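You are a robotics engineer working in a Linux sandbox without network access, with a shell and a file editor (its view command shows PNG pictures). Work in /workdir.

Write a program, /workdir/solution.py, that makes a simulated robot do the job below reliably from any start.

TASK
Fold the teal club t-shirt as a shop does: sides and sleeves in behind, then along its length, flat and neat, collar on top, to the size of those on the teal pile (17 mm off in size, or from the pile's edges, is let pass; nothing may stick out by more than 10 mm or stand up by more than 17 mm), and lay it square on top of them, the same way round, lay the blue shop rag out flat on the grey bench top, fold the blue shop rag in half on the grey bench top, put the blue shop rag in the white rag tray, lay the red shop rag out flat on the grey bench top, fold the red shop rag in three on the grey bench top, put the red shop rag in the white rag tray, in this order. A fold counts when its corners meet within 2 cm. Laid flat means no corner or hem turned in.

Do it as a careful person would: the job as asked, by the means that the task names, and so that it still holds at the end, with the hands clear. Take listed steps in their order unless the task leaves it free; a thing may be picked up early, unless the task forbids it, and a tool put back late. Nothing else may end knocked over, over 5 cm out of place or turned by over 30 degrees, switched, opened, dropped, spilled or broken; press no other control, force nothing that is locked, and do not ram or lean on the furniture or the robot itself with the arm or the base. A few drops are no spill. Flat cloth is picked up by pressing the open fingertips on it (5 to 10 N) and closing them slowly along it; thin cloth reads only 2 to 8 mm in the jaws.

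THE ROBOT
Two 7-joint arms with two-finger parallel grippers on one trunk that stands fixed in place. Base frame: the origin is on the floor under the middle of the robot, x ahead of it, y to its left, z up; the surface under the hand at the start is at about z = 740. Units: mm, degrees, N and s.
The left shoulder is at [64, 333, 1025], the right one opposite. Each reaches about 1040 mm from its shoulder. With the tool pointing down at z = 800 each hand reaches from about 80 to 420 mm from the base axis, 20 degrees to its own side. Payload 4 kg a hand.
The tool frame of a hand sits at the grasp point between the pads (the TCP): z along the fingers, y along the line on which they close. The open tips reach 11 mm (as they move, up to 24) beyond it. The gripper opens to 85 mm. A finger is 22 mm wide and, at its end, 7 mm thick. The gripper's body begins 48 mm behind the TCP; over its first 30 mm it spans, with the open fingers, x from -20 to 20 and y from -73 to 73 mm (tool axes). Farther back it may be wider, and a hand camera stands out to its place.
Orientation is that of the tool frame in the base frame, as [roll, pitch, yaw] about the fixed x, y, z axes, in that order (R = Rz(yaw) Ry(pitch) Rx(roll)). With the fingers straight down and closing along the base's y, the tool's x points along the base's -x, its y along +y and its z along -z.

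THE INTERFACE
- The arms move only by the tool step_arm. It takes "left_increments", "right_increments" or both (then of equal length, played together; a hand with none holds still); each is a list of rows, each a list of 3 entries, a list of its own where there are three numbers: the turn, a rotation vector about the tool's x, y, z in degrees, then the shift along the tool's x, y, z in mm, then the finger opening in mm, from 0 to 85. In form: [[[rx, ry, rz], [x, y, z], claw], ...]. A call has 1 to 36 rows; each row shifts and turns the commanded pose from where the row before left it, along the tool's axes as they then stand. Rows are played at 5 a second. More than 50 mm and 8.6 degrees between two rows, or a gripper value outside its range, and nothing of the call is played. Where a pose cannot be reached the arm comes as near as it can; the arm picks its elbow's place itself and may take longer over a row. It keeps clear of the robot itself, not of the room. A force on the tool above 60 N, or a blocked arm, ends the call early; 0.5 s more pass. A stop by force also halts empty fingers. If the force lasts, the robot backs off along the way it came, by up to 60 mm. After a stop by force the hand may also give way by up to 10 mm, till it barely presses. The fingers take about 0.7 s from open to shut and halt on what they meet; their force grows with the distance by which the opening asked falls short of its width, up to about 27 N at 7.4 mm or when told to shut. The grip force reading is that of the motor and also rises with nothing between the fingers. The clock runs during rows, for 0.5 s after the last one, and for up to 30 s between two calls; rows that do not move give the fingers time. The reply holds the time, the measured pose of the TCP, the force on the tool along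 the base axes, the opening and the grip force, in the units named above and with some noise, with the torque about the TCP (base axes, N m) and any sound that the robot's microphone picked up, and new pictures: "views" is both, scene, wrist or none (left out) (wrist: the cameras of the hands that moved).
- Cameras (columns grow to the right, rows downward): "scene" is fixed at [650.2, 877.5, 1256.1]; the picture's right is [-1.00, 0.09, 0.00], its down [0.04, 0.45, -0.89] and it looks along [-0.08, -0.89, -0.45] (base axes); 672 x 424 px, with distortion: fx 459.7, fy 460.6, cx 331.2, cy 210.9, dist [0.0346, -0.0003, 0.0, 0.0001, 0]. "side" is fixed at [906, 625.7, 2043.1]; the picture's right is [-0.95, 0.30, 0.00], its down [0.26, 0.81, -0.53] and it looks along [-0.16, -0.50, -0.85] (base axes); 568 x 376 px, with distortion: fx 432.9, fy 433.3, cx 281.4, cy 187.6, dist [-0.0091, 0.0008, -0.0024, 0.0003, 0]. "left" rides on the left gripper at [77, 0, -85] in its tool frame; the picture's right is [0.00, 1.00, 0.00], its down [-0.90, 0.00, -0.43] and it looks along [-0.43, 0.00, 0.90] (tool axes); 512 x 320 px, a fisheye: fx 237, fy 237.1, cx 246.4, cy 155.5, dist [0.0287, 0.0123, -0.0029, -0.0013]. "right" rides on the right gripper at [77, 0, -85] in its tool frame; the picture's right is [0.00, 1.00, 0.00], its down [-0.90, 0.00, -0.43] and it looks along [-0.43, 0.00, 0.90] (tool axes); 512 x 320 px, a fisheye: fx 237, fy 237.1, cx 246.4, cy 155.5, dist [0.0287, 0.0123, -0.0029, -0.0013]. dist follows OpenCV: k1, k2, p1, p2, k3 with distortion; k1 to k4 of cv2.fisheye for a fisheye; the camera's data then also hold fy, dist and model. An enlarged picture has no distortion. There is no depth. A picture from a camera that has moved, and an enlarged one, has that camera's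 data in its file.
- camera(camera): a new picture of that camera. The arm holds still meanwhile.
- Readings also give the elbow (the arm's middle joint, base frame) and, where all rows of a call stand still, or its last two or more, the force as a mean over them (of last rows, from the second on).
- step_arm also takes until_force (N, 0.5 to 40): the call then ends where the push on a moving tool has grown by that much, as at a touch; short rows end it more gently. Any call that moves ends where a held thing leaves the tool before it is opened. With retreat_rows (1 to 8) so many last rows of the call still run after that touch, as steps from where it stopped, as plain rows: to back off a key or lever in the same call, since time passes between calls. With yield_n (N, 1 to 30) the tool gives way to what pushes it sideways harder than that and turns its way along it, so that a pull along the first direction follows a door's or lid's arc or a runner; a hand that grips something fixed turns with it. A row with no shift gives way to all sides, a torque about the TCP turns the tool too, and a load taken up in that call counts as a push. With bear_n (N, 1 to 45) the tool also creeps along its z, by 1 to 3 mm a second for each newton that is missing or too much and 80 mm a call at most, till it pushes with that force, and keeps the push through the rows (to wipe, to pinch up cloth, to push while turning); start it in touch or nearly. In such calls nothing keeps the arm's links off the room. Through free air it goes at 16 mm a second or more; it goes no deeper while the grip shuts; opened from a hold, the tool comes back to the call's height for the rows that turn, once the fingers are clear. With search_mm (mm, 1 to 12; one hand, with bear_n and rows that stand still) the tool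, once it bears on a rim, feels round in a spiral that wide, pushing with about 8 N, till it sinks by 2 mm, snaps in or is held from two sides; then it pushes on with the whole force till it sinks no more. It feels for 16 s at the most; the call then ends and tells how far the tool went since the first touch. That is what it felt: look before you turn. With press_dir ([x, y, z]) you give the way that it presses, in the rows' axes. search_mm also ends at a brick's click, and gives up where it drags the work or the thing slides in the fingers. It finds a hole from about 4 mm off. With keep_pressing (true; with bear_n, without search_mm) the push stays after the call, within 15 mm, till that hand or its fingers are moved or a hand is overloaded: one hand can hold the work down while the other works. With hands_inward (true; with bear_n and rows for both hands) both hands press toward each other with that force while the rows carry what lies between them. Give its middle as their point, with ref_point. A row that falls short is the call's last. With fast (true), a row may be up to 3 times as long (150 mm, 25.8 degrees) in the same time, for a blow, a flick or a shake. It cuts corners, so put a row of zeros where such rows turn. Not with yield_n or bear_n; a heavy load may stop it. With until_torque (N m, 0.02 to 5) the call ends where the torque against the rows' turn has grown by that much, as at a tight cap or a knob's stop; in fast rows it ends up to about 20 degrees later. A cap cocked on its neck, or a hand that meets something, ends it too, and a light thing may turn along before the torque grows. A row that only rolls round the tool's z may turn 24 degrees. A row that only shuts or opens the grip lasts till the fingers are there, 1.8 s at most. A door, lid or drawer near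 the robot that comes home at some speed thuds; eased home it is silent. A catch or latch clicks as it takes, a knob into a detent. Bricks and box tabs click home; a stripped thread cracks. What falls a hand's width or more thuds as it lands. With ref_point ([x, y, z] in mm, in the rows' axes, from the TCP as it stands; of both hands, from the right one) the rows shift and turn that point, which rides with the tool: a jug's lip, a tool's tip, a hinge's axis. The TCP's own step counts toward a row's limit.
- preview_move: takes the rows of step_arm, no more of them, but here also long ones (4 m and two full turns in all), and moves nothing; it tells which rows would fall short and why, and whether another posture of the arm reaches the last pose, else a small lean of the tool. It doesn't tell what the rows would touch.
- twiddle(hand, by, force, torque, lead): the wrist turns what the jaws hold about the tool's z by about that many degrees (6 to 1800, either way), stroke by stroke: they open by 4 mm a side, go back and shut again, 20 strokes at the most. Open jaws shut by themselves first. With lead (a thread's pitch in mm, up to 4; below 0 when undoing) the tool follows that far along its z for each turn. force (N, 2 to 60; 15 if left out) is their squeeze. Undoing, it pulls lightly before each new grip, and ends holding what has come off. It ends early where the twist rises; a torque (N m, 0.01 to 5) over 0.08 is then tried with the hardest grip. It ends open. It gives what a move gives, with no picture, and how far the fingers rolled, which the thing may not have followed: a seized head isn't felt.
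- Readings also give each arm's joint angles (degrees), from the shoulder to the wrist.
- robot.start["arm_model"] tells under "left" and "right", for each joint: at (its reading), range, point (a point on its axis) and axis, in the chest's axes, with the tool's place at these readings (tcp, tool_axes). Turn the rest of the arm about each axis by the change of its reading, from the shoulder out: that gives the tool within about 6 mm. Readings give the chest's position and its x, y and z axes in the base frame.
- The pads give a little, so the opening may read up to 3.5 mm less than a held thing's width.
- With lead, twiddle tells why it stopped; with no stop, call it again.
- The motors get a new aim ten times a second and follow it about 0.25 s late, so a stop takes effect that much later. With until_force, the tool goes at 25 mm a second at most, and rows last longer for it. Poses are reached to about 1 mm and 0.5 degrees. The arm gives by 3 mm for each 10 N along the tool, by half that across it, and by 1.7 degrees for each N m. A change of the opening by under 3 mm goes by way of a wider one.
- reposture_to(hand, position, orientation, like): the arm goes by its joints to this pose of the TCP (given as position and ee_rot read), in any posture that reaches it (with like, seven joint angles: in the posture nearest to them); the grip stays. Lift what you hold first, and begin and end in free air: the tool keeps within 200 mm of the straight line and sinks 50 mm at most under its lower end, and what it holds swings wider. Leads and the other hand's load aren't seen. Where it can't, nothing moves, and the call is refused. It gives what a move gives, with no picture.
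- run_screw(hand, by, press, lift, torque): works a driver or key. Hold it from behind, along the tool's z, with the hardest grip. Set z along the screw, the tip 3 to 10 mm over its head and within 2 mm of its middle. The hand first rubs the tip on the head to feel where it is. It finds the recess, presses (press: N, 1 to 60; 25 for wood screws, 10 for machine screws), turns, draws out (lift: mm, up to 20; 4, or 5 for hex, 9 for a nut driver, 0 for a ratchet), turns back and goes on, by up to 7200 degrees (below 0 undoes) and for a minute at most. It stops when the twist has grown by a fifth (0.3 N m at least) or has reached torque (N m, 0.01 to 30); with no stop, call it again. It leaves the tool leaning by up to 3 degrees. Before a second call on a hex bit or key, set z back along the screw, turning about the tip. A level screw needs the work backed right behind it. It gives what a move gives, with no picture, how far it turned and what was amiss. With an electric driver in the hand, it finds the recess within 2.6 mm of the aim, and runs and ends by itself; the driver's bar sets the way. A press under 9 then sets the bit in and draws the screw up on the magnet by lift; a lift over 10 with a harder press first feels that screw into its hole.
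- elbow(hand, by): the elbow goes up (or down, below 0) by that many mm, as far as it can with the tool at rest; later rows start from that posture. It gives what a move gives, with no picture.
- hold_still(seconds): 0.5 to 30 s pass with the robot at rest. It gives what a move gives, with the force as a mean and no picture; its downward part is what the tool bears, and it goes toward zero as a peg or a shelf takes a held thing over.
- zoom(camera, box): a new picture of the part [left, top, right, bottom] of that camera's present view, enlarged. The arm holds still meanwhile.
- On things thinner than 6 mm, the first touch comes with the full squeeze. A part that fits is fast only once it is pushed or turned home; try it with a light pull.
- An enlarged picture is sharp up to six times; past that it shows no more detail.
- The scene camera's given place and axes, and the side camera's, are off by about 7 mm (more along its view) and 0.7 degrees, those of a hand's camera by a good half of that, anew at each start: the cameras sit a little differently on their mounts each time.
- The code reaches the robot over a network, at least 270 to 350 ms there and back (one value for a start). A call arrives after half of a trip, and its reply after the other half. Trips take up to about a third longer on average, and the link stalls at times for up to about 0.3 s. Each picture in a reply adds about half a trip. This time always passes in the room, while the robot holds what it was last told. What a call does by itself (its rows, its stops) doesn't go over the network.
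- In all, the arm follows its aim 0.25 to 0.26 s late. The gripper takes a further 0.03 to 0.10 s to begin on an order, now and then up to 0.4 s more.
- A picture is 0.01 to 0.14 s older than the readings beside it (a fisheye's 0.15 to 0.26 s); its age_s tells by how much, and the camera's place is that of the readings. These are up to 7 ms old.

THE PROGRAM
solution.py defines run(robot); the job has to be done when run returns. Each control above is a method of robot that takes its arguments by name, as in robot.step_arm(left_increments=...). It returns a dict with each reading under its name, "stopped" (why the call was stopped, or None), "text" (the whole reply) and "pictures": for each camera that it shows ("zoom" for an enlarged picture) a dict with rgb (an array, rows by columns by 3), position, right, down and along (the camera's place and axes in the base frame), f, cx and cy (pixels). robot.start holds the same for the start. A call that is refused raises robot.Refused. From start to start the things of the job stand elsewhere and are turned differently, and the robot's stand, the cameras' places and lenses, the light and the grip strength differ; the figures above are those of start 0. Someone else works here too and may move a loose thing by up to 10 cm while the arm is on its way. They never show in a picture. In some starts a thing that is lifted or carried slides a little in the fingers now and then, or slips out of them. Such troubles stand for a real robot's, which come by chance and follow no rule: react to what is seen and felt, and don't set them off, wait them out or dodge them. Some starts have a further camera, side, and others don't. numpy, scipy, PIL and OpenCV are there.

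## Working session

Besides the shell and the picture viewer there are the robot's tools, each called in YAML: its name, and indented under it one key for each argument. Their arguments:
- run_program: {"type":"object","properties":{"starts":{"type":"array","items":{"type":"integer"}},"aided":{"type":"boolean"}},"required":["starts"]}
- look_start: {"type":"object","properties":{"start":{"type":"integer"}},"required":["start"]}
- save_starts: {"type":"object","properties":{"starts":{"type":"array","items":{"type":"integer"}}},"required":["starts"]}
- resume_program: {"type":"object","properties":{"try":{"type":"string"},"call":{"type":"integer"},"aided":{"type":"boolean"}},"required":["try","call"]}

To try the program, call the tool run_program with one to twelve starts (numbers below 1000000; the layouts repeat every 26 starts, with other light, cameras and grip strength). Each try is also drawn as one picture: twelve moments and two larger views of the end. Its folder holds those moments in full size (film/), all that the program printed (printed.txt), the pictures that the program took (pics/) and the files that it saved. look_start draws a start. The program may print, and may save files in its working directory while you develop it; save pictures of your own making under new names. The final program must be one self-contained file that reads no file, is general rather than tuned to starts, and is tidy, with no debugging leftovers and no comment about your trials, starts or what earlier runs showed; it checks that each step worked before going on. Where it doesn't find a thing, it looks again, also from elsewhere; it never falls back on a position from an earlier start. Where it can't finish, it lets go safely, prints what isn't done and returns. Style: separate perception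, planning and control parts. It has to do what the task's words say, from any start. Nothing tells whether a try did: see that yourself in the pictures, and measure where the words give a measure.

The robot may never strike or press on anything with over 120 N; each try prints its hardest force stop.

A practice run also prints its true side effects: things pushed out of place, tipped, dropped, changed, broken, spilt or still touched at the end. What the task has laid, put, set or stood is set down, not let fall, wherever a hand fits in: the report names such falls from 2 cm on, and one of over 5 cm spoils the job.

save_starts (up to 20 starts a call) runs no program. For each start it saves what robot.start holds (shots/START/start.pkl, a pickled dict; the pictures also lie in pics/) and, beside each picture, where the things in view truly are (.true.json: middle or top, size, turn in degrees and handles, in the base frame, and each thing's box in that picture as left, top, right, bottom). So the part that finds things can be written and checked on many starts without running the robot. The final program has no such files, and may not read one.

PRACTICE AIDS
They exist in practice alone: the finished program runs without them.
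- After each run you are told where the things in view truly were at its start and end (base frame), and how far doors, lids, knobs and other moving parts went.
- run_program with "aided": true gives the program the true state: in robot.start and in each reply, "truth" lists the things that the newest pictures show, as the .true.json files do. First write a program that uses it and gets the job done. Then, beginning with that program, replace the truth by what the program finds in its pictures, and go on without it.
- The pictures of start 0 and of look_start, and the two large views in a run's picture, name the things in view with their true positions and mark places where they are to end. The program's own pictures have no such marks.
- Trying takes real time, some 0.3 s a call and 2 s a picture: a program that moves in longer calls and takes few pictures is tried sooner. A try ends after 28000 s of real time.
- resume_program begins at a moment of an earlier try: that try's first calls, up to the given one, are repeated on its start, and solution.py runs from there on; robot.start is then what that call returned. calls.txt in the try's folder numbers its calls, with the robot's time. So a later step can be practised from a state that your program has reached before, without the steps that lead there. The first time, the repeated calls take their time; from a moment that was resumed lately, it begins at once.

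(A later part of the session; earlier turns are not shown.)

```bash
cd /workdir; cat src/f_fit.py src/g_plan.py
```

```text
# ======================================================================================
# Perception: how a cloth lies
# ======================================================================================
# A pattern is a cloth's outline when it lies flat. The shirt's points are (down from
# the collar, across from the middle); a rag's are measured from its middle.

SHIRT_HALF = [(14, 0), (11, 28), (0, 51), (9, 60), (45, 138), (110, 249), (189, 194), (163, 153), (178, 158), (431, 157)]
SHIRT = np.array(SHIRT_HALF + [(down, -across) for down, across in SHIRT_HALF[:0:-1]], float)
RAG_SIDE = 272.0
RAG = RAG_SIDE / 2 * np.array([(1, 1), (1, -1), (-1, -1), (-1, 1)], float)


def rotated(points, degrees):
    axis = direction(degrees)
    return np.asarray(points, float) @ np.array([axis, left_of(axis)])


class Lie:
    """A pattern on the bench; with a crease (bearing, offset), what lies beyond that line is folded over."""

    def __init__(self, pattern, x, y, angle, *crease):
        self.pattern, self.origin, self.angle = pattern, np.array([x, y], float), angle
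        self.normal, self.offset = (direction(crease[0]), crease[1]) if crease else (np.zeros(2), 1e4)
        self.creased = bool(crease)
        self.score = 0.0

    def spread(self, points):
        return self.origin + rotated(points, self.angle)

    def beyond(self, places):
        return (places - self.origin) @ self.normal - self.offset

    def mirror(self, places):
        return places - 2 * self.beyond(places)[..., None] * self.normal

    def over(self, point):
        return self.beyond(self.spread(point)) > 0

    def at(self, point):
        place = self.spread(point)
        return self.mirror(place) if self.over(point) else place

    def way(self, point, vector):
        """The direction on the bench that a direction of the pattern takes at a point."""
        return unit(self.at(np.add(point, unit(vector))) - self.at(point))

    def clearance(self, point):
        """How far a point keeps from the other layer."""
        if not self.creased:
            return 1e3
        twin = self.mirror(self.spread(point))
        return -cv2.pointPolygonTest(self.spread(self.pattern).astype(np.float32), tuple(twin), True)

    def shadow(self, grid):
        outline = self.spread(self.pattern)
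        if not self.creased:
            return grid.fill(outline)
        kept = Box(self.origin + self.normal * (self.offset - 400), self.normal, (800, 1600))
        return (grid.fill(outline) | grid.fill(self.mirror(outline))) & grid.fill(kept.outline())


class Shape:
    """A cloth's outline as seen from above."""

    def __init__(self, sight, mask):
        self.sight, self.grid, self.mask = sight, sight.grid, mask
        self.points = self.grid.points(mask)
        self.centre = self.points.mean(0)
        self.area = sight.area(mask)
        self.printed = sight.area(mask & sight.tint("pink")) > 150
        depth = ndimage.distance_transform_edt(mask) - ndimage.distance_transform_edt(~mask)
        self.depth = (depth - 0.5 * np.sign(depth)) * self.grid.cell
        cells = max(cv2.findContours(mask.astype(np.uint8), cv2.RETR_EXTERNAL, cv2.CHAIN_APPROX_NONE)[0], key=len)
        rim = self.grid.place(cells[:, 0, ::-1])
        way = np.concatenate([[0], np.cumsum(np.linalg.norm(np.diff(rim, axis=0), axis=1))])
        self.rim = np.stack([np.interp(np.arange(0, way[-1], 2.0), way, rim[:, i]) for i in range(2)], -1)

    def inside(self, places):
        """How far places lie within the outline."""
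        return self.grid.read(self.depth, np.reshape(places, (-1, 2))).reshape(np.shape(places)[:-1])

    def outward(self, place, radius=30.0):
        near = self.points[np.linalg.norm(self.points - place, axis=1) < radius]
        return unit(place - near.mean(0)) if len(near) else unit(place - self.centre)

    def tip(self, place, outward, radius):
        """The point near a place that stands out farthest in a direction."""
        gaps = np.linalg.norm(self.rim - place, axis=1)
        near = self.rim[gaps <= max(radius, gaps.min())]
        return near[(near @ outward).argmax()]

    def edge(self, place, outward, reach):
        """Where the outline crosses a line through a place."""
        line = place + np.arange(reach, -reach, -1.0)[:, None] * outward
        within = np.flatnonzero(self.inside(line) > 0)
        return line[within[0]] if len(within) else self.tip(place, outward, 0)

    def bluntness(self, tip):
        """How much cloth lies round a tip, against what lies round a square corner."""
        return np.count_nonzero(np.linalg.norm(self.points - tip, axis=1) < 26) * self.grid.cell ** 2 / (math.pi * 26 ** 2 / 4)

    def box(self, hint):
        """The rectangle along which most of the outline runs, with the axis that lies nearest to hint."""
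        box = Box.around(self.rim, hint)
        for _ in range(2):
            shares, sides, slopes = np.linspace(-0.35, 0.35, 15), [], []
            for quarter in range(4):
                out = direction(heading(box.axis) + 90 * quarter)
                half, along = box.size[quarter % 2] / 2, shares * box.size[1 - quarter % 2]
                reach = [(self.edge(box.centre + half * out + s * left_of(out), out, 45) - box.centre) @ out for s in along]
                sides.append(np.median(reach))
                slopes.append(np.polyfit(along, reach, 1)[0])
            turn = -math.degrees(np.average(slopes, weights=box.size[[1, 0, 1, 0]] ** 2))
            box = Box(box.at((sides[0] - sides[2]) / 2, (sides[1] - sides[3]) / 2), rotated(box.axis, turn),
                      (sides[0] + sides[2], sides[1] + sides[3]))
        return box

    def straight_sides(self):
        """Bearings and places of the longest straight sides of the convex hull."""
        hull = cv2.approxPolyDP(cv2.convexHull(self.rim.astype(np.float32)), 9, True)[:, 0].astype(float)
        sides = sorted(zip(hull, np.roll(hull, 1, 0)), key=lambda side: -length(side[0] - side[1]))[:4]
        normals = [left_of(unit(a - b)) for a, b in sides]
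        return [(heading(n * np.sign(n @ (a - self.centre))), (a + b) / 2) for n, (a, b) in zip(normals, sides)]

    def refit(self, pattern, *guesses, count=1):
        """The lie that covers this outline best, found from the best few of these guesses."""
        grid = Grid.around(self.rim, 60, 3.0)
        mask = self.inside(grid.places()) > 0

        def misfit(values):
            shadow = Lie(pattern, *values).shadow(grid)
            return -np.count_nonzero(shadow & mask) / np.count_nonzero(shadow | mask)

        tries = []
        for guess in sorted(guesses, key=misfit)[:count]:
            steps = np.diag([10.0, 10.0, 4.0, 4.0, 10.0][:len(guess)])
            tries.append(minimize(misfit, guess, method="Nelder-Mead", options={
                "initial_simplex": np.vstack([guess, guess + steps]), "xatol": 0.4, "fatol": 1e-3}))
        best = min(tries, key=lambda result: result.fun)
        lie = Lie(pattern, *best.x)
        lie.score = -best.fun
        return lie

    def fit(self, pattern):
        """The pattern laid flat and the pattern with one crease that cover this outline best."""
        angles = range(0, 90 if pattern is RAG else 360, 8)
        stamp = Grid.around([(0, 0)], np.linalg.norm(pattern, axis=1).max() + 8, 8.0)
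        stamps = [stamp.fill(rotated(pattern, angle)).astype(np.float32) for angle in angles]
        middle = np.argwhere(stamps[0]).mean(0)
        flat = [np.array([*(self.centre - rotated(stamp.place(middle), angle)), angle]) for angle in angles]
        creased = []
        wide = Grid.around(self.centre, 600, 8.0)
        for bearing, place in self.straight_sides():
            normal = direction(bearing)
            places = wide.places()
            places -= 2 * np.maximum((places - place) @ normal, 0)[..., None] * normal
            unfolded = (self.inside(places) > 0).astype(np.float32)
            for angle, shape in zip(angles, stamps):
                cover = cv2.filter2D(unfolded, -1, shape, borderType=cv2.BORDER_CONSTANT)
                origin = wide.place(np.unravel_index(cover.argmax(), cover.shape))
                creased.append(np.array([*origin, angle, bearing, (place - origin) @ normal]))
        return self.refit(pattern, *flat, count=3), self.refit(pattern, *creased, count=8)


# ======================================================================================
# Planning
# ======================================================================================

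class Room:
    """What the arms and the cloths have to keep clear of."""

    NEAR, FAR, STAND_TOP = 200.0, 990.0, 900.0

    def __init__(self):
        self.right, self.left = -490.0, 500.0
        self.pile = self.tray = None
        self.cloths = {}

    def arm_gap(self, balls):
        """How far rows of balls keep from the walls, the robot's stand, the bench and what stands on it."""
        x, y, z = np.moveaxis(balls, -1, 0)
        under = z - BALL_RADII * (np.arange(len(BALL_RADII)) < len(BALL_RADII) - 1)
        gaps = [y - BALL_RADII - self.right - 12, self.FAR - x - BALL_RADII, under[..., :-1] - BENCH - 4,
                np.maximum(x - self.NEAR + 15, z - self.STAND_TOP) - BALL_RADII]
        if self.pile:
            gaps.append(np.maximum(self.pile.distance(balls[..., :2]) - BALL_RADII - 12, under - PILE_TOP - 3))
        if self.tray:
            off_rim = np.abs((np.abs(self.tray.local(balls[..., :2])) - self.tray.size / 2 + 2).max(-1))
            gaps.append(np.maximum(off_rim - BALL_RADII, under - TRAY_RIM - 6))
        return min(gap.min() for gap in gaps)

    def space(self, cloth):
        """A function that tells how far places lie from the bench's edges and from the other things."""
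        grid = Grid((100, -760), (1100, 860), 8.0)
        places = grid.places()
        x, y = np.moveaxis(places, -1, 0)
        free = (x > self.NEAR) & (x < self.FAR) & (y > self.right) & (y < self.left)
        for box in (self.pile, self.tray):
            free &= box.distance(places) > 0
        for other, shape in self.cloths.items():
            if other != cloth:
                free &= shape.inside(places) < 0
        field = grid.cell * (ndimage.distance_transform_edt(free) - ndimage.distance_transform_edt(~free))
        return lambda spots: grid.read(field, spots)

    def placings(self, cloth, footprint, bearings, bother):
        """Places and bearings for a footprint (points along and across the bearing); the best first.

        bother(places, bearing) adds what else speaks against them.
        """
        space = self.space(cloth)
        places = Grid((220, -500), (900, 700), 20.0).places().reshape(-1, 2)
        found = []
        for bearing in bearings:
            crowding = np.maximum(28 - space(places[:, None] + rotated(footprint, bearing)), 0)
            costs = 4 * crowding.max(1) + 8 * crowding.mean(1) + bother(places, bearing)
            found += [(costs[i], bearing, places[i]) for i in np.argsort(costs)[:40]]
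        given = []
        for cost, bearing, place in sorted(found, key=lambda entry: entry[0]):
            if not any(abs(wrap(bearing - b)) < 20 and length(place - p) < 50 for b, p in given):
                given.append((bearing, place))
                yield place, bearing


class Grip:
    """Where and how to pinch cloth.

    The fingers come down round spot and close along the line closing, or up to play degrees off it.
    The hand slides meanwhile, so that one finger may stay put. spare is the cloth beyond the pinch.
    A pleat is let go by spreading it out again, any other pinch by stroking it over.
    """

    def __init__(self, spot, outward, closing, opening, spare, pleat=False, play=30, slide=(0.0, 0.0), floor=BENCH):
        self.spot, self.outward, self.closing = np.asarray(spot, float), unit(outward), heading(closing)
        self.opening, self.spare, self.pleat, self.play, self.floor = opening, spare, pleat, play, floor
        self.slide = np.asarray(slide, float)
        self.held = self.spot + self.slide
        self.edge = self.held + self.outward * spare

    @classmethod
    def across(cls, edge, outward, opening=36.0, depth=28.0, **options):
        """Rolls an edge up against the outer finger; such a pinch can turn the cloth over."""
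        grip = cls(edge - unit(outward) * (depth - opening / 2), outward, outward, opening, depth - 4, **options)
        grip.edge = np.asarray(edge, float)
        return grip

    @classmethod
    def along(cls, edge, outward, toward):
        """Pleats an edge; the finger on the side toward stays put."""
        line = left_of(unit(outward))
        slide = line * np.sign(line @ toward) * V['pw'] / 2
        return cls(edge - unit(outward) * V['inset'], outward, line, V['pw'], V['inset'], True, 15, slide)

    @classmethod
    def behind(cls, tip, outward, pleat=True, **options):
        """Pleats the cloth just behind a tip, which stays as it is."""
        return cls(tip - unit(outward) * V['tin'], outward, left_of(outward), V['tw'], V['tin'], pleat, **options)

    @classmethod
    def ridge(cls, spot, outward, slide):
        """Raises a ridge that is to become a fold; outward is the way that it is to be taken from."""
        return cls(spot, outward, outward, V['rw'], V['rw'] / 2, play=10, slide=-slide * V['rw'] / 2 * unit(outward))


class Stop:
    """A moment of a move: where the fingertips are, and by how much the cloth has turned since the pinch."""

    def __init__(self, places, heights, turn=0.0, pace=45.0, lean=None):
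        self.places = np.reshape(places, (-1, 2))
        self.heights = np.broadcast_to(heights, len(self.places))
        self.turn, self.pace, self.lean = turn, pace, lean


class Hold:
    """One hand's way of taking a grip and carrying it."""

    HOVER = 9.0

    def __init__(self, hand, arm, grip, index, yaw, tilt, lean):
        self.hand, self.arm, self.grip, self.index, self.lean = hand, arm, grip, index, lean
        height = grip.floor + self.HOVER + 11 * abs(math.sin(math.radians(tilt)))
        self.pinch = tool_at((*grip.spot, height), yaw, tilt * direction(yaw), fingertips(grip.opening))
        self.traced, self.postures, self.posture, self.cost = {}, {}, None, 0.0

    def pose(self, stop):
        place, yaw = stop.places[self.index], self.pinch[3] + stop.turn
        lean = self.lean if stop.lean is None else self.lean + stop.lean[self.index]
        pose = self.arm.posed((*place, stop.heights[self.index]), yaw, lean, fingertips())
        return shifted(pose, up=np.abs(tool_axes(pose)[2, :2]) @ (11, 8))

    def way(self, stops):
        return [shifted(self.pinch, self.grip.slide, 12)] + [self.pose(stop) for stop in stops]

    def balls(self, room, stops, counts, swivel):
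        """The arm's balls along the move, or None if it can't be made."""
        if swivel not in self.traced:
            self.traced[swivel] = None
            joints = self.postures[swivel] = self.arm.natural(self.pinch, swivel)
            if joints is not None and room.arm_gap(self.arm.balls(joints)) > 0:
                keys = [self.pinch] + self.way(stops)
                poses = [a + (b - a) * k / n for a, b, n in zip(keys, keys[1:], counts) for k in range(1, n + 1)]
                traced = self.arm.trace(joints, poses)
                if traced and room.arm_gap(traced[1]) > 0:
                    self.traced[swivel] = traced[1]
        return self.traced[swivel]


def hold_choices(hand, arm, grip, index, stops):
    """The ways in which a hand may take a grip, each with a cost and the elbow's swivel."""
    choices = []
    for off in (0, grip.play, -grip.play):
        for yaw in arm.yaws(grip.spot, grip.closing + off - 90):
            twist = max(abs(yaw + stop.turn - arm.mid_yaw(stop.places[index])) for stop in stops)
            for tilt in (0, 15, -15, 30, -30, 45, -45):
                leans = [np.zeros(2), np.array([0, -25 * SIDE[hand]]), np.array([0, -45 * SIDE[hand]])]
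                for k, lean in enumerate(leans + [tilt * direction(yaw)] * (abs(tilt) > 20)):
                    hold = Hold(hand, arm, grip, index, yaw, tilt, lean)
                    if twist < 185 and 250 < arm.upright(hold.pinch)[4] < arm.upper + arm.fore - 14:
                        cost = 18 * bool(off) + 0.5 * abs(tilt) + 0.5 * length(lean) + 0.25 * max(twist - 90, 0)
                        choices += [(cost + 0.6 * abs(swivel), hold, swivel) for swivel in (0, 45, -45)]
    return sorted(choices, key=lambda choice: choice[0])


def plan_holds(arms, room, grips, stops, effort=60):
    """The holds with which the hands can take these grips through these stops, or None."""
    tips = [np.array([(*grip.edge, grip.floor) for grip in grips])] * 2
    tips += [np.column_stack([stop.places, stop.heights]) for stop in stops]
    turns = np.abs(np.diff([0, 0] + [stop.turn for stop in stops]))
    counts = [1 + int(max(np.linalg.norm(b - a, axis=1).max() / 70, turn / 20))
              for a, b, turn in zip(tips, tips[1:], turns)]
    teams = []
    for hands in itertools.permutations(HANDS, len(grips)):
        stretch = sum(max(max(length(t[i] - arms[h].shoulder) for t in tips) - 650, 0) for i, h in enumerate(hands))
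        choices = [hold_choices(h, arms[h], grips[i], i, stops) for i, h in enumerate(hands)]
        crossed = max(max(SIDE[hands[0]] * (t[-1, 1] - t[0, 1]) for t in tips), 0)
        if stretch < 620 and crossed < 130:
            teams += [(0.1 * stretch + 0.2 * crossed + sum(c[0] for c in team), team)
                      for team in itertools.product(*(c[:110] for c in choices))]
    for cost, team in sorted(teams, key=lambda entry: entry[0]):
        balls = []
        for _, hold, swivel in team:
            effort -= swivel not in hold.traced
            balls.append(hold.balls(room, stops, counts, swivel))
            if balls[-1] is None:
                break
        else:
            if len(team) == 1 or arms_apart(*balls) > 0:
                for _, hold, swivel in team:
                    hold.posture, hold.cost = hold.postures[swivel], cost
                return [hold for _, hold, _ in team]
        if effort < 0:
            break
    return None


def hang_stops(grips, centre, hang, above, turn):
    """Stops that lift held cloth till it hangs free and bring the grips above these places."""
    spots = np.array([grip.held for grip in grips])
    middle, goal = spots.mean(0), above.mean(0)
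    start = middle + np.clip(0.6 * (centre - middle), -120, 120)
    start += (np.clip(start, (380, -250), (640, 330)) - start) * 0.6
    stops = [Stop(spots, grips[0].floor + 45), Stop(spots - middle + start, BENCH + hang + 40)]
    steps = 1 + int(abs(turn) / 40)
    for k in range(1, steps + 1):
        share = k / steps
        apart = rotated(spots - middle, share * turn) * (1 - share) + rotated(above - goal, (share - 1) * turn) * share
        stops.append(Stop(start + (goal - start) * share + apart, BENCH + hang + 40 - 20 * share, share * turn))
    return stops


def lay_stops(ends, bearing, run, floor, turn):
    """Stops that draw hanging cloth out on a surface, toward a bearing, till the grips are at the ends."""
    way = direction(bearing)
    lean = np.tile(-V['lean'] * way, (len(ends), 1))
    last = min(70.0, 0.3 * run)
    return [Stop(ends - last * way, floor + 0.45 * last, turn, lean=lean),
            Stop(ends, floor + V['low'], turn, pace=25, lean=lean)]


def fold_stops(grips, goals, floor):
    """Stops that turn the held flap over, so that the edge at each grip comes to lie at its goal."""
    held = np.array([grip.edge - grip.outward * grip.spare for grip in grips])
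    inward = unit(np.mean(goals, axis=0) - held.mean(0))
    runs = np.array([goal - inward * grip.spare for grip, goal in zip(grips, goals)]) - held
    flaps = np.linalg.norm(runs, axis=1) / 2
    lean = np.tile(-V['flean'] * inward, (len(grips), 1))
    return [Stop(held + along * runs, floor + V['low'] + up * flaps, pace=25, lean=share * lean)
            for along, up, share in V['arc']]


def halving_stops(grips, way, hang):
    """Stops that lift a ridge till both halves of the cloth hang from it, and lay them down, one on the other."""
    held = np.array([grip.held for grip in grips])
    lean = np.tile(-V['rlean'] * way, (len(grips), 1))
    return [Stop(held, BENCH + 0.6 * hang, pace=25), Stop(held, BENCH + hang + 20, pace=25),
            Stop(held + 0.3 * hang * way, BENCH + 0.92 * hang, pace=15),
            Stop(held + (0.8 * hang + 0.7 * V['rdrag']) * way, BENCH + 0.35 * hang, pace=15, lean=lean),
            Stop(held + (hang + V['rdrag']) * way, BENCH + V['rlow'], pace=15, lean=lean)]


def transfer_stops(grips, packet, goal, flip, floor):
    """Stops that lift a folded cloth by the edge that its box's axis points to, and lay it into the box goal.

    That edge ends up where the axis of goal points to; with flip, the other face comes up.
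    """
    turn = wrap(heading(goal.axis) - heading(packet.axis) + 180 * flip)
    held = np.array([grip.edge - grip.outward * grip.spare for grip in grips])
    middle = held.mean(0)
    ahead = packet.local(middle)[0]
    hang = ahead + packet.size[0] / 2
    high = max(floor, PILE_TOP) + hang + 40
    start, end = middle - 0.8 * hang * packet.axis, goal.at(ahead + goal.size[0] / 2 - packet.size[0] / 2, 0)
    above = end - goal.axis * (hang + V['drag3'])
    stops = [Stop(held - back * hang * packet.axis, grips[0].floor + 10 + up * hang, pace=25)
             for back, up in ((0.15, 0.3), (0.5, 0.72), (0.8, 1.05))]
    for share in np.linspace(0, 1, 2 + int(abs(turn) / 30)):
        stops.append(Stop(start + (above - start) * share + rotated(held - middle, share * turn), high, share * turn, pace=25))
    apart = rotated(held - middle, turn)
    lean = np.tile(-V['tlean'] * goal.axis, (len(grips), 1))
    stops.append(Stop(above + apart, floor + hang + 14, turn, pace=8, lean=V['early'] * lean))
    stops += [Stop(end + apart - goal.axis * (back * hang + drag * V['drag3']), floor + V['tlow'] + up * hang, turn, pace=15,
                   lean=max(share, V['early']) * lean)
              for back, drag, up, share in ((0.85, 1, 0.9, 0), (0.55, 0.6, 0.66, 0.5), (0.2, 0.2, 0.3, 1), (0, 0, 0, 1))]
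    return stops


def camera_poses(arms, sample, outline):
    """Hands and poses from which a hand's camera sees most of an outline; the best first."""
    middle = (outline.min(0) + outline.max(0)) / 2
    found = []
    for hand, height, ahead, turn in itertools.product(HANDS, (400, 490, 580), (-70, -20, 30, 80), (0, 90)):
        yaw = 180 - turn * SIDE[hand]
        place = np.clip(middle + ahead * direction(yaw + 180), (330, -380), (760, 640))
        pose = arms[hand].posed((*place, BENCH + height), yaw, -10 * direction(yaw), CAMERA_ON_TOOL)
        seen = sample.from_pose(pose).sees(outline, BENCH).mean()
        found.append((600 * (1 - seen) + 0.12 * height + 0.15 * length(place - middle) + 0.25 * turn
                      + 0.5 * length(pose[4:]) + 0.1 * max(-SIDE[hand] * place[1], -60), hand, pose))
    return [(hand, pose) for _, hand, pose in sorted(found, key=lambda entry: entry[0])]
```

```bash
cd /workdir; cat src/h_ctl.py src/i_eyes.py
```

```text
# ======================================================================================
# Control
# ======================================================================================

class Slip(Trouble):
    """The fingers did not get the cloth, or lost it."""


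class Body:
    """Moves the arms along poses, after checking the way against the joints and the room."""

    CALL_ROWS = 36
    CLEAR = BENCH + 150

    def __init__(self, robot, room):
        self.robot, self.room = robot, room
        chest = np.array(robot.start["chest position"], float)
        self.arms = {h: Arm(robot.start["arm_model"][h], chest) for h in HANDS}
        self.reply = dict(robot.start)
        self.opening = {h: min(85.0, self.width(h)) for h in HANDS}

    def note(self, reply):
        self.reply.update(reply)
        return reply

    def joints(self, hand):
        return np.array(self.reply[hand + "_joint angles"], float)

    def pose(self, hand):
        return self.arms[hand].pose_of(np.array(self.reply[hand + "_position"], float),
                                       self.reply[hand + "_ee_rot"], self.joints(hand))

    def tip(self, hand):
        pose = self.pose(hand)
        return pose[:3] + tool_axes(pose) @ fingertips(self.width(hand))

    def width(self, hand):
        return float(self.reply[hand + "_width"])

    def picture(self, hand):
        return self.note(self.robot.camera(camera=hand))["pictures"][hand]

    def enlarged(self, hand, box):
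        return self.note(self.robot.zoom(camera=hand, box=[int(v) for v in box]))["pictures"]["zoom"]

    def passable(self, ways):
        """Whether these ways can be gone; an arm that is too near to something may not come nearer."""
        now = {h: self.arms[h].balls(self.joints(h))[None] for h in HANDS}
        balls = dict(now)
        for hand, rows in in_step({h: self.pose(h) for h in ways}, ways, 55).items():
            traced = self.arms[hand].trace(self.joints(hand), rows)
            if traced is None or self.room.arm_gap(traced[1]) < min(0, self.room.arm_gap(now[hand])) - 4:
                return False
            balls[hand] = traced[1]
        return arms_apart(*balls.values()) > min(0, arms_apart(*now.values())) - 4

    def swing_gap(self, steps):
        """The least gap that is left when the arms go by their joints, one after the other, to these postures."""
        joints, gaps = {h: self.joints(h) for h in HANDS}, [0.0]
        for hand, _, posture in steps:
            balls, other = self.arms[hand].sweep(joints[hand], posture), self.arms[OTHER[hand]].balls(joints[OTHER[hand]])
            gaps += [self.room.arm_gap(balls) - min(0, self.room.arm_gap(balls[0])), balls[:, -1, 2].min() - BENCH - 85,
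                     arms_apart(balls, other) - min(0, arms_apart(balls[0], other))]
            joints[hand] = posture
        return min(gaps)

    def swing(self, targets):
        """Brings the arms by their joints to poses and postures, if need be by way of their resting places."""
        rests = {h: (h, self.rest(h), self.posture(h, self.rest(h))) for h in HANDS}
        ends = {h: (h, *targets[h]) for h in HANDS}
        plans = [[rests[h] for h in first] + [ends[h] for h in order]
                 for count in range(3) for first in itertools.permutations(HANDS, count) for order in (HANDS, HANDS[::-1])]
        for steps in plans:
            if self.swing_gap(steps) < -6:
                continue
            try:
                for hand, pose, posture in steps:
                    if np.abs(posture - self.joints(hand)).max() > 3:
                        angles = Rotation.from_matrix(tool_axes(pose)).as_euler("xyz", degrees=True)
                        self.note(self.robot.reposture_to(hand=hand, position=pose[:3].tolist(),
                                                          orientation=angles.tolist(), like=posture.tolist()))
            except self.robot.Refused:
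                continue
            if all(length(self.pose(h)[:3] - targets[h][0][:3]) < 20 for h in HANDS):
                return True
        return False

    def posture(self, hand, pose):
        """Joint angles for a pose that keep the arm clear of the room."""
        arm = self.arms[hand]
        for swivel in (0, 35, -35, 70, -70):
            joints = arm.natural(pose, swivel)
            if joints is not None and self.room.arm_gap(arm.balls(joints)) > 0:
                return joints
        raise NoWay("the arm finds no posture there")

    def play(self, rows, openings=None, **options):
        """Plays rows of poses; openings gives a hand one opening, or one for each row. Tells why it stopped early."""
        count = len(next(iter(rows.values())))
        claws = {h: np.broadcast_to((openings or {}).get(h, self.opening[h]), count) for h in rows}
        for first in range(0, count, self.CALL_ROWS):
            calls = {}
            for h in rows:
                last, steps = self.pose(h) if first == 0 else rows[h][first - 1], []
                for pose, claw in list(zip(rows[h], claws[h]))[first:first + self.CALL_ROWS]:
                    axes = tool_axes(last)
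                    turn = np.degrees(turn_vector(axes.T @ tool_axes(pose)))
                    steps.append([turn.round(3).tolist(), (axes.T @ (pose[:3] - last[:3])).round(3).tolist(),
                                  round(float(claw), 2)])
                    last = pose
                calls[h + "_increments"] = steps
                self.opening[h] = steps[-1][2]
            stopped = self.note(self.robot.step_arm(**calls, **options))["stopped"]
            if stopped:
                return stopped
        return None

    def follow(self, ways, pace=45.0, openings=None, **options):
        """Goes through the poses on straight lines."""
        return self.play(in_step({h: self.pose(h) for h in ways}, ways, pace), openings, **options)

    def go(self, ways, pace=45.0, openings=None):
        """Follows ways, and checks that their end was reached."""
        stopped = self.follow(ways, pace, openings)
        if stopped or any(length(self.pose(h)[:3] - ways[h][-1][:3]) > 12 for h in ways):
            raise Trouble(stopped or "an arm fell short")

    def above(self, hand, pose):
        """A pose over this one, clear of everything on the bench."""
        return pose if pose[2] >= self.CLEAR else self.arms[hand].posed((*pose[:2], self.CLEAR), pose[3], pose[4:])

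    def aside(self, hand, pose, by):
        """A pose drawn back toward the hand's resting place."""
        way = self.rest(hand)[:2] - pose[:2]
        return shifted(pose, unit(way) * min(by, length(way)))

    def rest(self, hand, yaw=None):
        """The hand's resting place, turned as nearly to a yaw as is easy."""
        place = (390.0, max(SIDE[hand] * 400.0, self.room.right + 150), 1080.0)
        middle = self.arms[hand].mid_yaw(place)
        return self.arms[hand].posed(place, middle if yaw is None else np.clip(yaw, middle - 90, middle + 90))

    def travel(self, goals, openings, then=None, postures=None):
        """Brings the empty hands to goals, in postures from which they can go on through then.

        postures are known to allow that. A hand without a goal goes out of the way.
        """
        goals = {h: goals[h] if h in goals else self.rest(h, self.pose(h)[3]) for h in HANDS}
        highs = {h: self.above(h, goals[h]) for h in HANDS}
        rises = {h: [self.above(h, self.pose(h))] for h in HANDS}
        steps = len(next(iter(then.values()))) if then else 0
        onward = {h: [goals[h]] + (then or {}).get(h, [goals[h]] * steps) for h in HANDS}
        if self.passable({h: rises[h] + [highs[h]] + onward[h] for h in HANDS}):
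            self.go({h: rises[h] + [highs[h], goals[h]] for h in HANDS}, openings=openings)
            return
        if any(self.pose(h)[2] < self.CLEAR - 5 for h in HANDS):
            self.follow(rises)
            parting = {h: [self.aside(h, self.pose(h), 130)] for h in HANDS}
            if arms_apart(*(self.arms[h].balls(self.joints(h)) for h in HANDS)) < 60 and self.passable(parting):
                self.follow(parting)
        wanted = {h: (postures or {}).get(h) for h in HANDS}
        for spreads in sorted(itertools.product((0, 130, 260, 390), repeat=2), key=sum):
            targets, balls = {}, []
            for hand, spread in zip(HANDS, spreads):
                known, start = wanted[hand], goals[hand]
                if known is None:
                    known, start = self.posture(hand, highs[hand]), highs[hand]
                wait = self.aside(hand, highs[hand], spread)
                traced = self.arms[hand].trace(known, [*np.linspace(start, highs[hand], 4), *np.linspace(highs[hand], wait, 6)])
                if traced and self.room.arm_gap(traced[1]) > -6:
                    targets[hand] = wait, traced[0]
                    balls.append(traced[1])
            if len(targets) == 2 and arms_apart(*balls) > -8 and self.swing(targets):
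                self.go({h: [highs[h], goals[h]] for h in HANDS}, openings=openings)
                return
        raise NoWay("the hands cannot get there")


class Fingers:
    """Pinches cloth, carries it and lets it go."""

    PRESS = 7.0
    EMPTY = 0.6

    def __init__(self, body):
        self.body = body

    @staticmethod
    def ways(holds, stops):
        return {hold.hand: [hold.pose(stop) for stop in stops] for hold in holds}

    def pinch(self, holds, stops):
        """Takes the grips, in postures that allow the stops to come; a hand that gets nothing tries again, wider."""
        body = self.body
        body.travel({hold.hand: hold.pinch for hold in holds}, {hold.hand: hold.grip.opening for hold in holds},
                    {hold.hand: hold.way(stops) for hold in holds}, {hold.hand: hold.posture for hold in holds})
        hook('hover', holds)
        self.shut(holds)
        for wider in (8, 14):
            empty = [hold for hold in holds if body.width(hold.hand) < self.EMPTY]
            if empty:
                hook('again', [hold.hand for hold in empty])
                again = {hold.hand: shifted(hold.pinch, -hold.grip.outward * hold.grip.pleat * wider / 2) for hold in empty}
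                body.follow({h: [shifted(body.pose(h), up=20)] for h in again})
                body.go({h: [shifted(pose, up=up) for up in (12, 12, 12, 0)] for h, pose in again.items()},
                        openings={hold.hand: hold.grip.opening + wider for hold in empty})
                self.shut(empty)
        hook('pinched', holds)
        self.check(holds)

    def shut(self, holds):
        """Presses the open fingertips on the cloth and closes them along it."""
        body = self.body
        shares, sink = np.array([1, 1, 1, 1, *np.linspace(1, 0, V['n'] + 1)[1:], 0]), 5.0
        for _ in range(3):
            rows, openings = {}, {}
            for hold in holds:
                pose, width = body.pose(hold.hand), body.width(hold.hand)
                slide = hold.grip.slide * width / hold.grip.opening
                rows[hold.hand] = [shifted(pose, (1 - share) * slide + (0.3 * (k % 2), 0), -sink * min(k + 1, 2) / 2)
                                   for k, share in enumerate(shares)]
                openings[hold.hand] = shares * max(width, 0) * (width > 8)
            if not body.play(rows, openings, bear_n=V['press']):
                break
            shares, sink = shares[2:], 0.0

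    def check(self, holds):
        if any(self.body.width(hold.hand) < self.EMPTY for hold in holds):
            raise Slip("the fingers are empty")

    def carry(self, holds, stops, first=False):
        body = self.body
        ways, paces = self.ways(holds, stops), [stop.pace for stop in stops]
        if first:
            ways, paces = {h: [shifted(body.pose(h), up=16)] + way for h, way in ways.items()}, [16] + paces
        try:
            if V['film']:
                for k, pace in enumerate(paces):
                    body.go({h: [way[k]] for h, way in ways.items()}, pace)
                    hook('film', holds)
            else:
                body.go(ways, paces)
        finally:
            self.check(holds)

    def stretch(self, holds, most):
        """Draws the hands apart till the cloth is taut, and tells how far apart they then are."""
        body = self.body
        a, b = (body.tip(hold.hand)[:2] for hold in holds)
        apart = unit(a - b) * max(most - length(a - b), 10) / 2
        body.follow({hold.hand: [shifted(body.pose(hold.hand), sign * apart)] for hold, sign in zip(holds, (1, -1))},
                    pace=5, until_force=V['taut'])
        self.check(holds)
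        a, b = (body.tip(hold.hand)[:2] for hold in holds)
        return length(a - b)

    def let_go(self, holds, stop, outward):
        hook('laid', holds)
        if holds[0].grip.pleat:
            self.spread(holds, stop)
        else:
            self.stroke(holds, outward)
        hook('released', holds)

    def stroke(self, holds, outward):
        """Opens the fingers and strokes the edge of the cloth outward as they leave it."""
        body = self.body
        rows, openings = {}, {}
        for hold, way in zip(holds, outward):
            pose = body.pose(hold.hand)
            path = [(0, 0)] * 2 + [(V['wipe'] * k / 3, V['rise'] * k / 3) for k in (1, 2, 3)] * (V['wipe'] > 0)
            path += [(V['wipe'], V['rise'] + 15), (V['wipe'], V['rise'] + 55)]
            rows[hold.hand] = [shifted(pose, out * way, up) for out, up in path]
            openings[hold.hand] = V['wrel']
        body.play(rows, openings)

    def spread(self, holds, stop):
        """Sets the fingers down and opens them as they closed, which draws the pleats flat."""
        body = self.body
        shares = np.array([0, 0, 0, 0.2, 0.4, 0.6, 0.8, 1, 1])
        rows, openings = {}, {}
        for hold in holds:
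            pose, slide = body.pose(hold.hand), rotated(hold.grip.slide, stop.turn)
            rows[hold.hand] = [shifted(pose, (0.3 * (k % 2), 0) - V['more'] * share * slide, -2) for k, share in enumerate(shares)]
            openings[hold.hand] = shares * hold.grip.opening * V['more']
        if body.play(rows, openings, bear_n=V['upress']):
            body.play({h: [way[-1]] * 3 for h, way in rows.items()}, {h: widths[-1] for h, widths in openings.items()})
        body.follow({h: [shifted(body.pose(h), up=45)] for h in rows})

    def put_down(self):
        """Lowers whatever the hands still hold to the bench and opens them."""
        body = self.body
        for hand in HANDS:
            if body.opening[hand] < 1 and body.width(hand) > self.EMPTY:
                tip = body.tip(hand)
                room = body.room
                floor = PILE_TOP if min(box.distance(tip[:2]) for box in (room.pile, room.tray)) < 70 else BENCH
                if tip[2] > floor + 45:
                    way = {hand: [body.arms[hand].posed((*tip[:2], floor + 35), body.pose(hand)[3], point=fingertips())]}
                    if body.passable(way):
                        body.follow(way)
        shut = [h for h in HANDS if body.opening[h] < 1]
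        if shut:
            body.play({h: [shifted(body.pose(h), up=up) for up in (0, 0, 15, 45)] for h in shut}, dict.fromkeys(shut, 34))


class Eyes:
    """Takes the hands' cameras to where they are needed and keeps the room up to date."""

    WHOLE = Grid((170, -760), (1010, 860), 3.0)
    SEARCH = [Box(centre, (1, 0), (380, 520)).outline()
              for centre in itertools.product((430, 760), (0, 400, -350))]

    def __init__(self, body):
        self.body, self.room = body, body.room
        self.mounts, self.colours, self.sample = {}, {}, None

    def view(self, hand, picture):
        return View(picture, self.mounts[hand], self.colours[hand])

    def survey(self):
        """Looks over the bench, calibrates the cameras and finds everything."""
        body, room, shots = self.body, self.room, []
        for x, ys, height, turn in ((480, (460, -330), 540, 0), (620, (290, -290), 480, 80), (660, (200, -200), 270, -50)):
            yaws = {h: 180 - turn * SIDE[h] for h in HANDS}
            body.travel({h: body.arms[h].posed((x, y, BENCH + height), yaws[h], -10 * direction(yaws[h]), CAMERA_ON_TOOL)
                         for h, y in zip(HANDS, ys)}, dict.fromkeys(HANDS, 85))
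            shots += [(h, body.picture(h)) for h in HANDS]
            room.right = bench_end(Sight(self.WHOLE, BENCH, [View(shots[1][1], bench_colour=bench_colour(View(shots[1][1])))]), -1) + 15
        self.mounts = calibrate(shots)
        self.colours = {h: bench_colour(View(picture)) for h, picture in shots[2:4]}
        views = [self.view(*shot) for shot in shots]
        self.sample = views[0]
        room.left = bench_end(Sight(self.WHOLE, BENCH, views[:1]), 1)
        room.right = bench_end(Sight(self.WHOLE, BENCH, views[1:2]), -1)
        self.note_pile(views[0])
        self.note_tray(views[1])
        if not room.pile:
            self.search("pile", self.note_pile)
        if not room.tray:
            self.search("tray", self.note_tray)
        sight = Sight(self.WHOLE, BENCH + 3, views[:4])
        for cloth in CLOTHS:
            mask = self.patch(sight, cloth)
            if mask is not None:
                room.cloths[cloth] = Shape(sight, mask)

    def glance(self, outline):
        """A view of as much of an outline as can be seen at once, and the hand that has it."""
        for hand, pose in camera_poses(self.body.arms, self.sample, outline)[:6]:
            try:
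                self.body.travel({hand: pose}, dict.fromkeys(HANDS, 85))
            except Trouble:
                continue
            return hand, self.view(hand, self.body.picture(hand))
        raise Trouble("no camera can be brought there")

    def closer(self, hand, view, outline, z):
        """An enlarged view of an outline."""
        spots = view.project(outline, z)
        size = np.array(view.rgb.shape[1::-1]) - 1
        box = [*np.clip(spots.min(0) - 10, 0, size - 40), *np.clip(spots.max(0) + 10, 40, size)]
        return self.view(hand, self.body.enlarged(hand, box))

    def search(self, name, note, first=()):
        for outline in [*first, *self.SEARCH]:
            hand, view = self.glance(outline)
            if note(view):
                return hand, view
        raise Trouble(f"the {name} is not to be found")

    def note_pile(self, view):
        known = self.room.pile
        found = find_pile(Sight(self.WHOLE, PILE_TOP, [view]), known.centre if known else None)
        if found and view.sees(found.outline(5), PILE_TOP).all() and np.abs(found.size - PILE_SIZE).max() < 22:
            self.room.pile = found
            return True
        return False

    def note_tray(self, view):
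        wall = view.meet(view.rays((400.0, self.room.right), BENCH), TRAY_RIM)[1]
        found = find_tray(Sight(self.WHOLE, TRAY_RIM, [view]), wall)
        if found and view.sees(found.outline(), TRAY_RIM).sum() >= 3:
            self.room.tray = found
            return True
        return False

    def pile(self):
        hand, view = self.search("pile", self.note_pile, [self.room.pile.outline(50)] * 2)
        box = self.room.pile
        close = self.closer(hand, view, box.outline(20), PILE_TOP)
        self.room.pile = find_pile(Sight(Grid.around(box.outline(), 40, 1.0), PILE_TOP, [view, close])) or box
        return self.room.pile

    def tray(self):
        self.search("tray", self.note_tray, [self.room.tray.outline(30)] * 2)
        return self.room.tray

    def patch(self, sight, cloth, with_pile=False):
        places = sight.grid.places()
        without = (places[..., 1] > self.room.left + 60) | (places[..., 1] < self.room.right - 30)
        if cloth == "teal" and not with_pile:
            without |= sight.taken_by(self.room.pile, PILE_TOP)
        found = sight.cloths(cloth, 4000, without)
        return found[0] if found else None

    def look(self, cloth, expected=None, z=BENCH + 3, with_pile=False):
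        """The shape of a cloth, from as many views as it takes to see all of it."""
        if expected is None and cloth in self.room.cloths:
            expected = self.room.cloths[cloth].rim
        areas = list(self.SEARCH) if expected is None else [Box.around(expected, (1, 0)).outline(25), *self.SEARCH]
        views, outline = [], None
        for _ in range(len(areas) + 2):
            if outline is None and not areas:
                break
            hand, view = self.glance(areas.pop(0) if outline is None else outline)
            views.append(view)
            sight = Sight(self.WHOLE, z, views)
            mask = self.patch(sight, cloth, with_pile)
            if mask is None:
                continue
            cut, points = sight.cut_off(mask), sight.grid.points(mask)
            if len(cut) and len(views) < 4:
                outline = Box.around(cut, (1, 0)).outline(70)
                continue
            views.append(self.closer(hand, view, points, z))
            sight = Sight(Grid.around(points, 70, 1.0), z, views)
            mask = self.patch(sight, cloth, with_pile)
            if mask is not None:
                self.room.cloths[cloth] = Shape(sight, mask)
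                hook('look', cloth, self.room.cloths[cloth], views)
                return self.room.cloths[cloth]
        raise Trouble(f"the {CLOTHS[cloth]} is not to be found")
```

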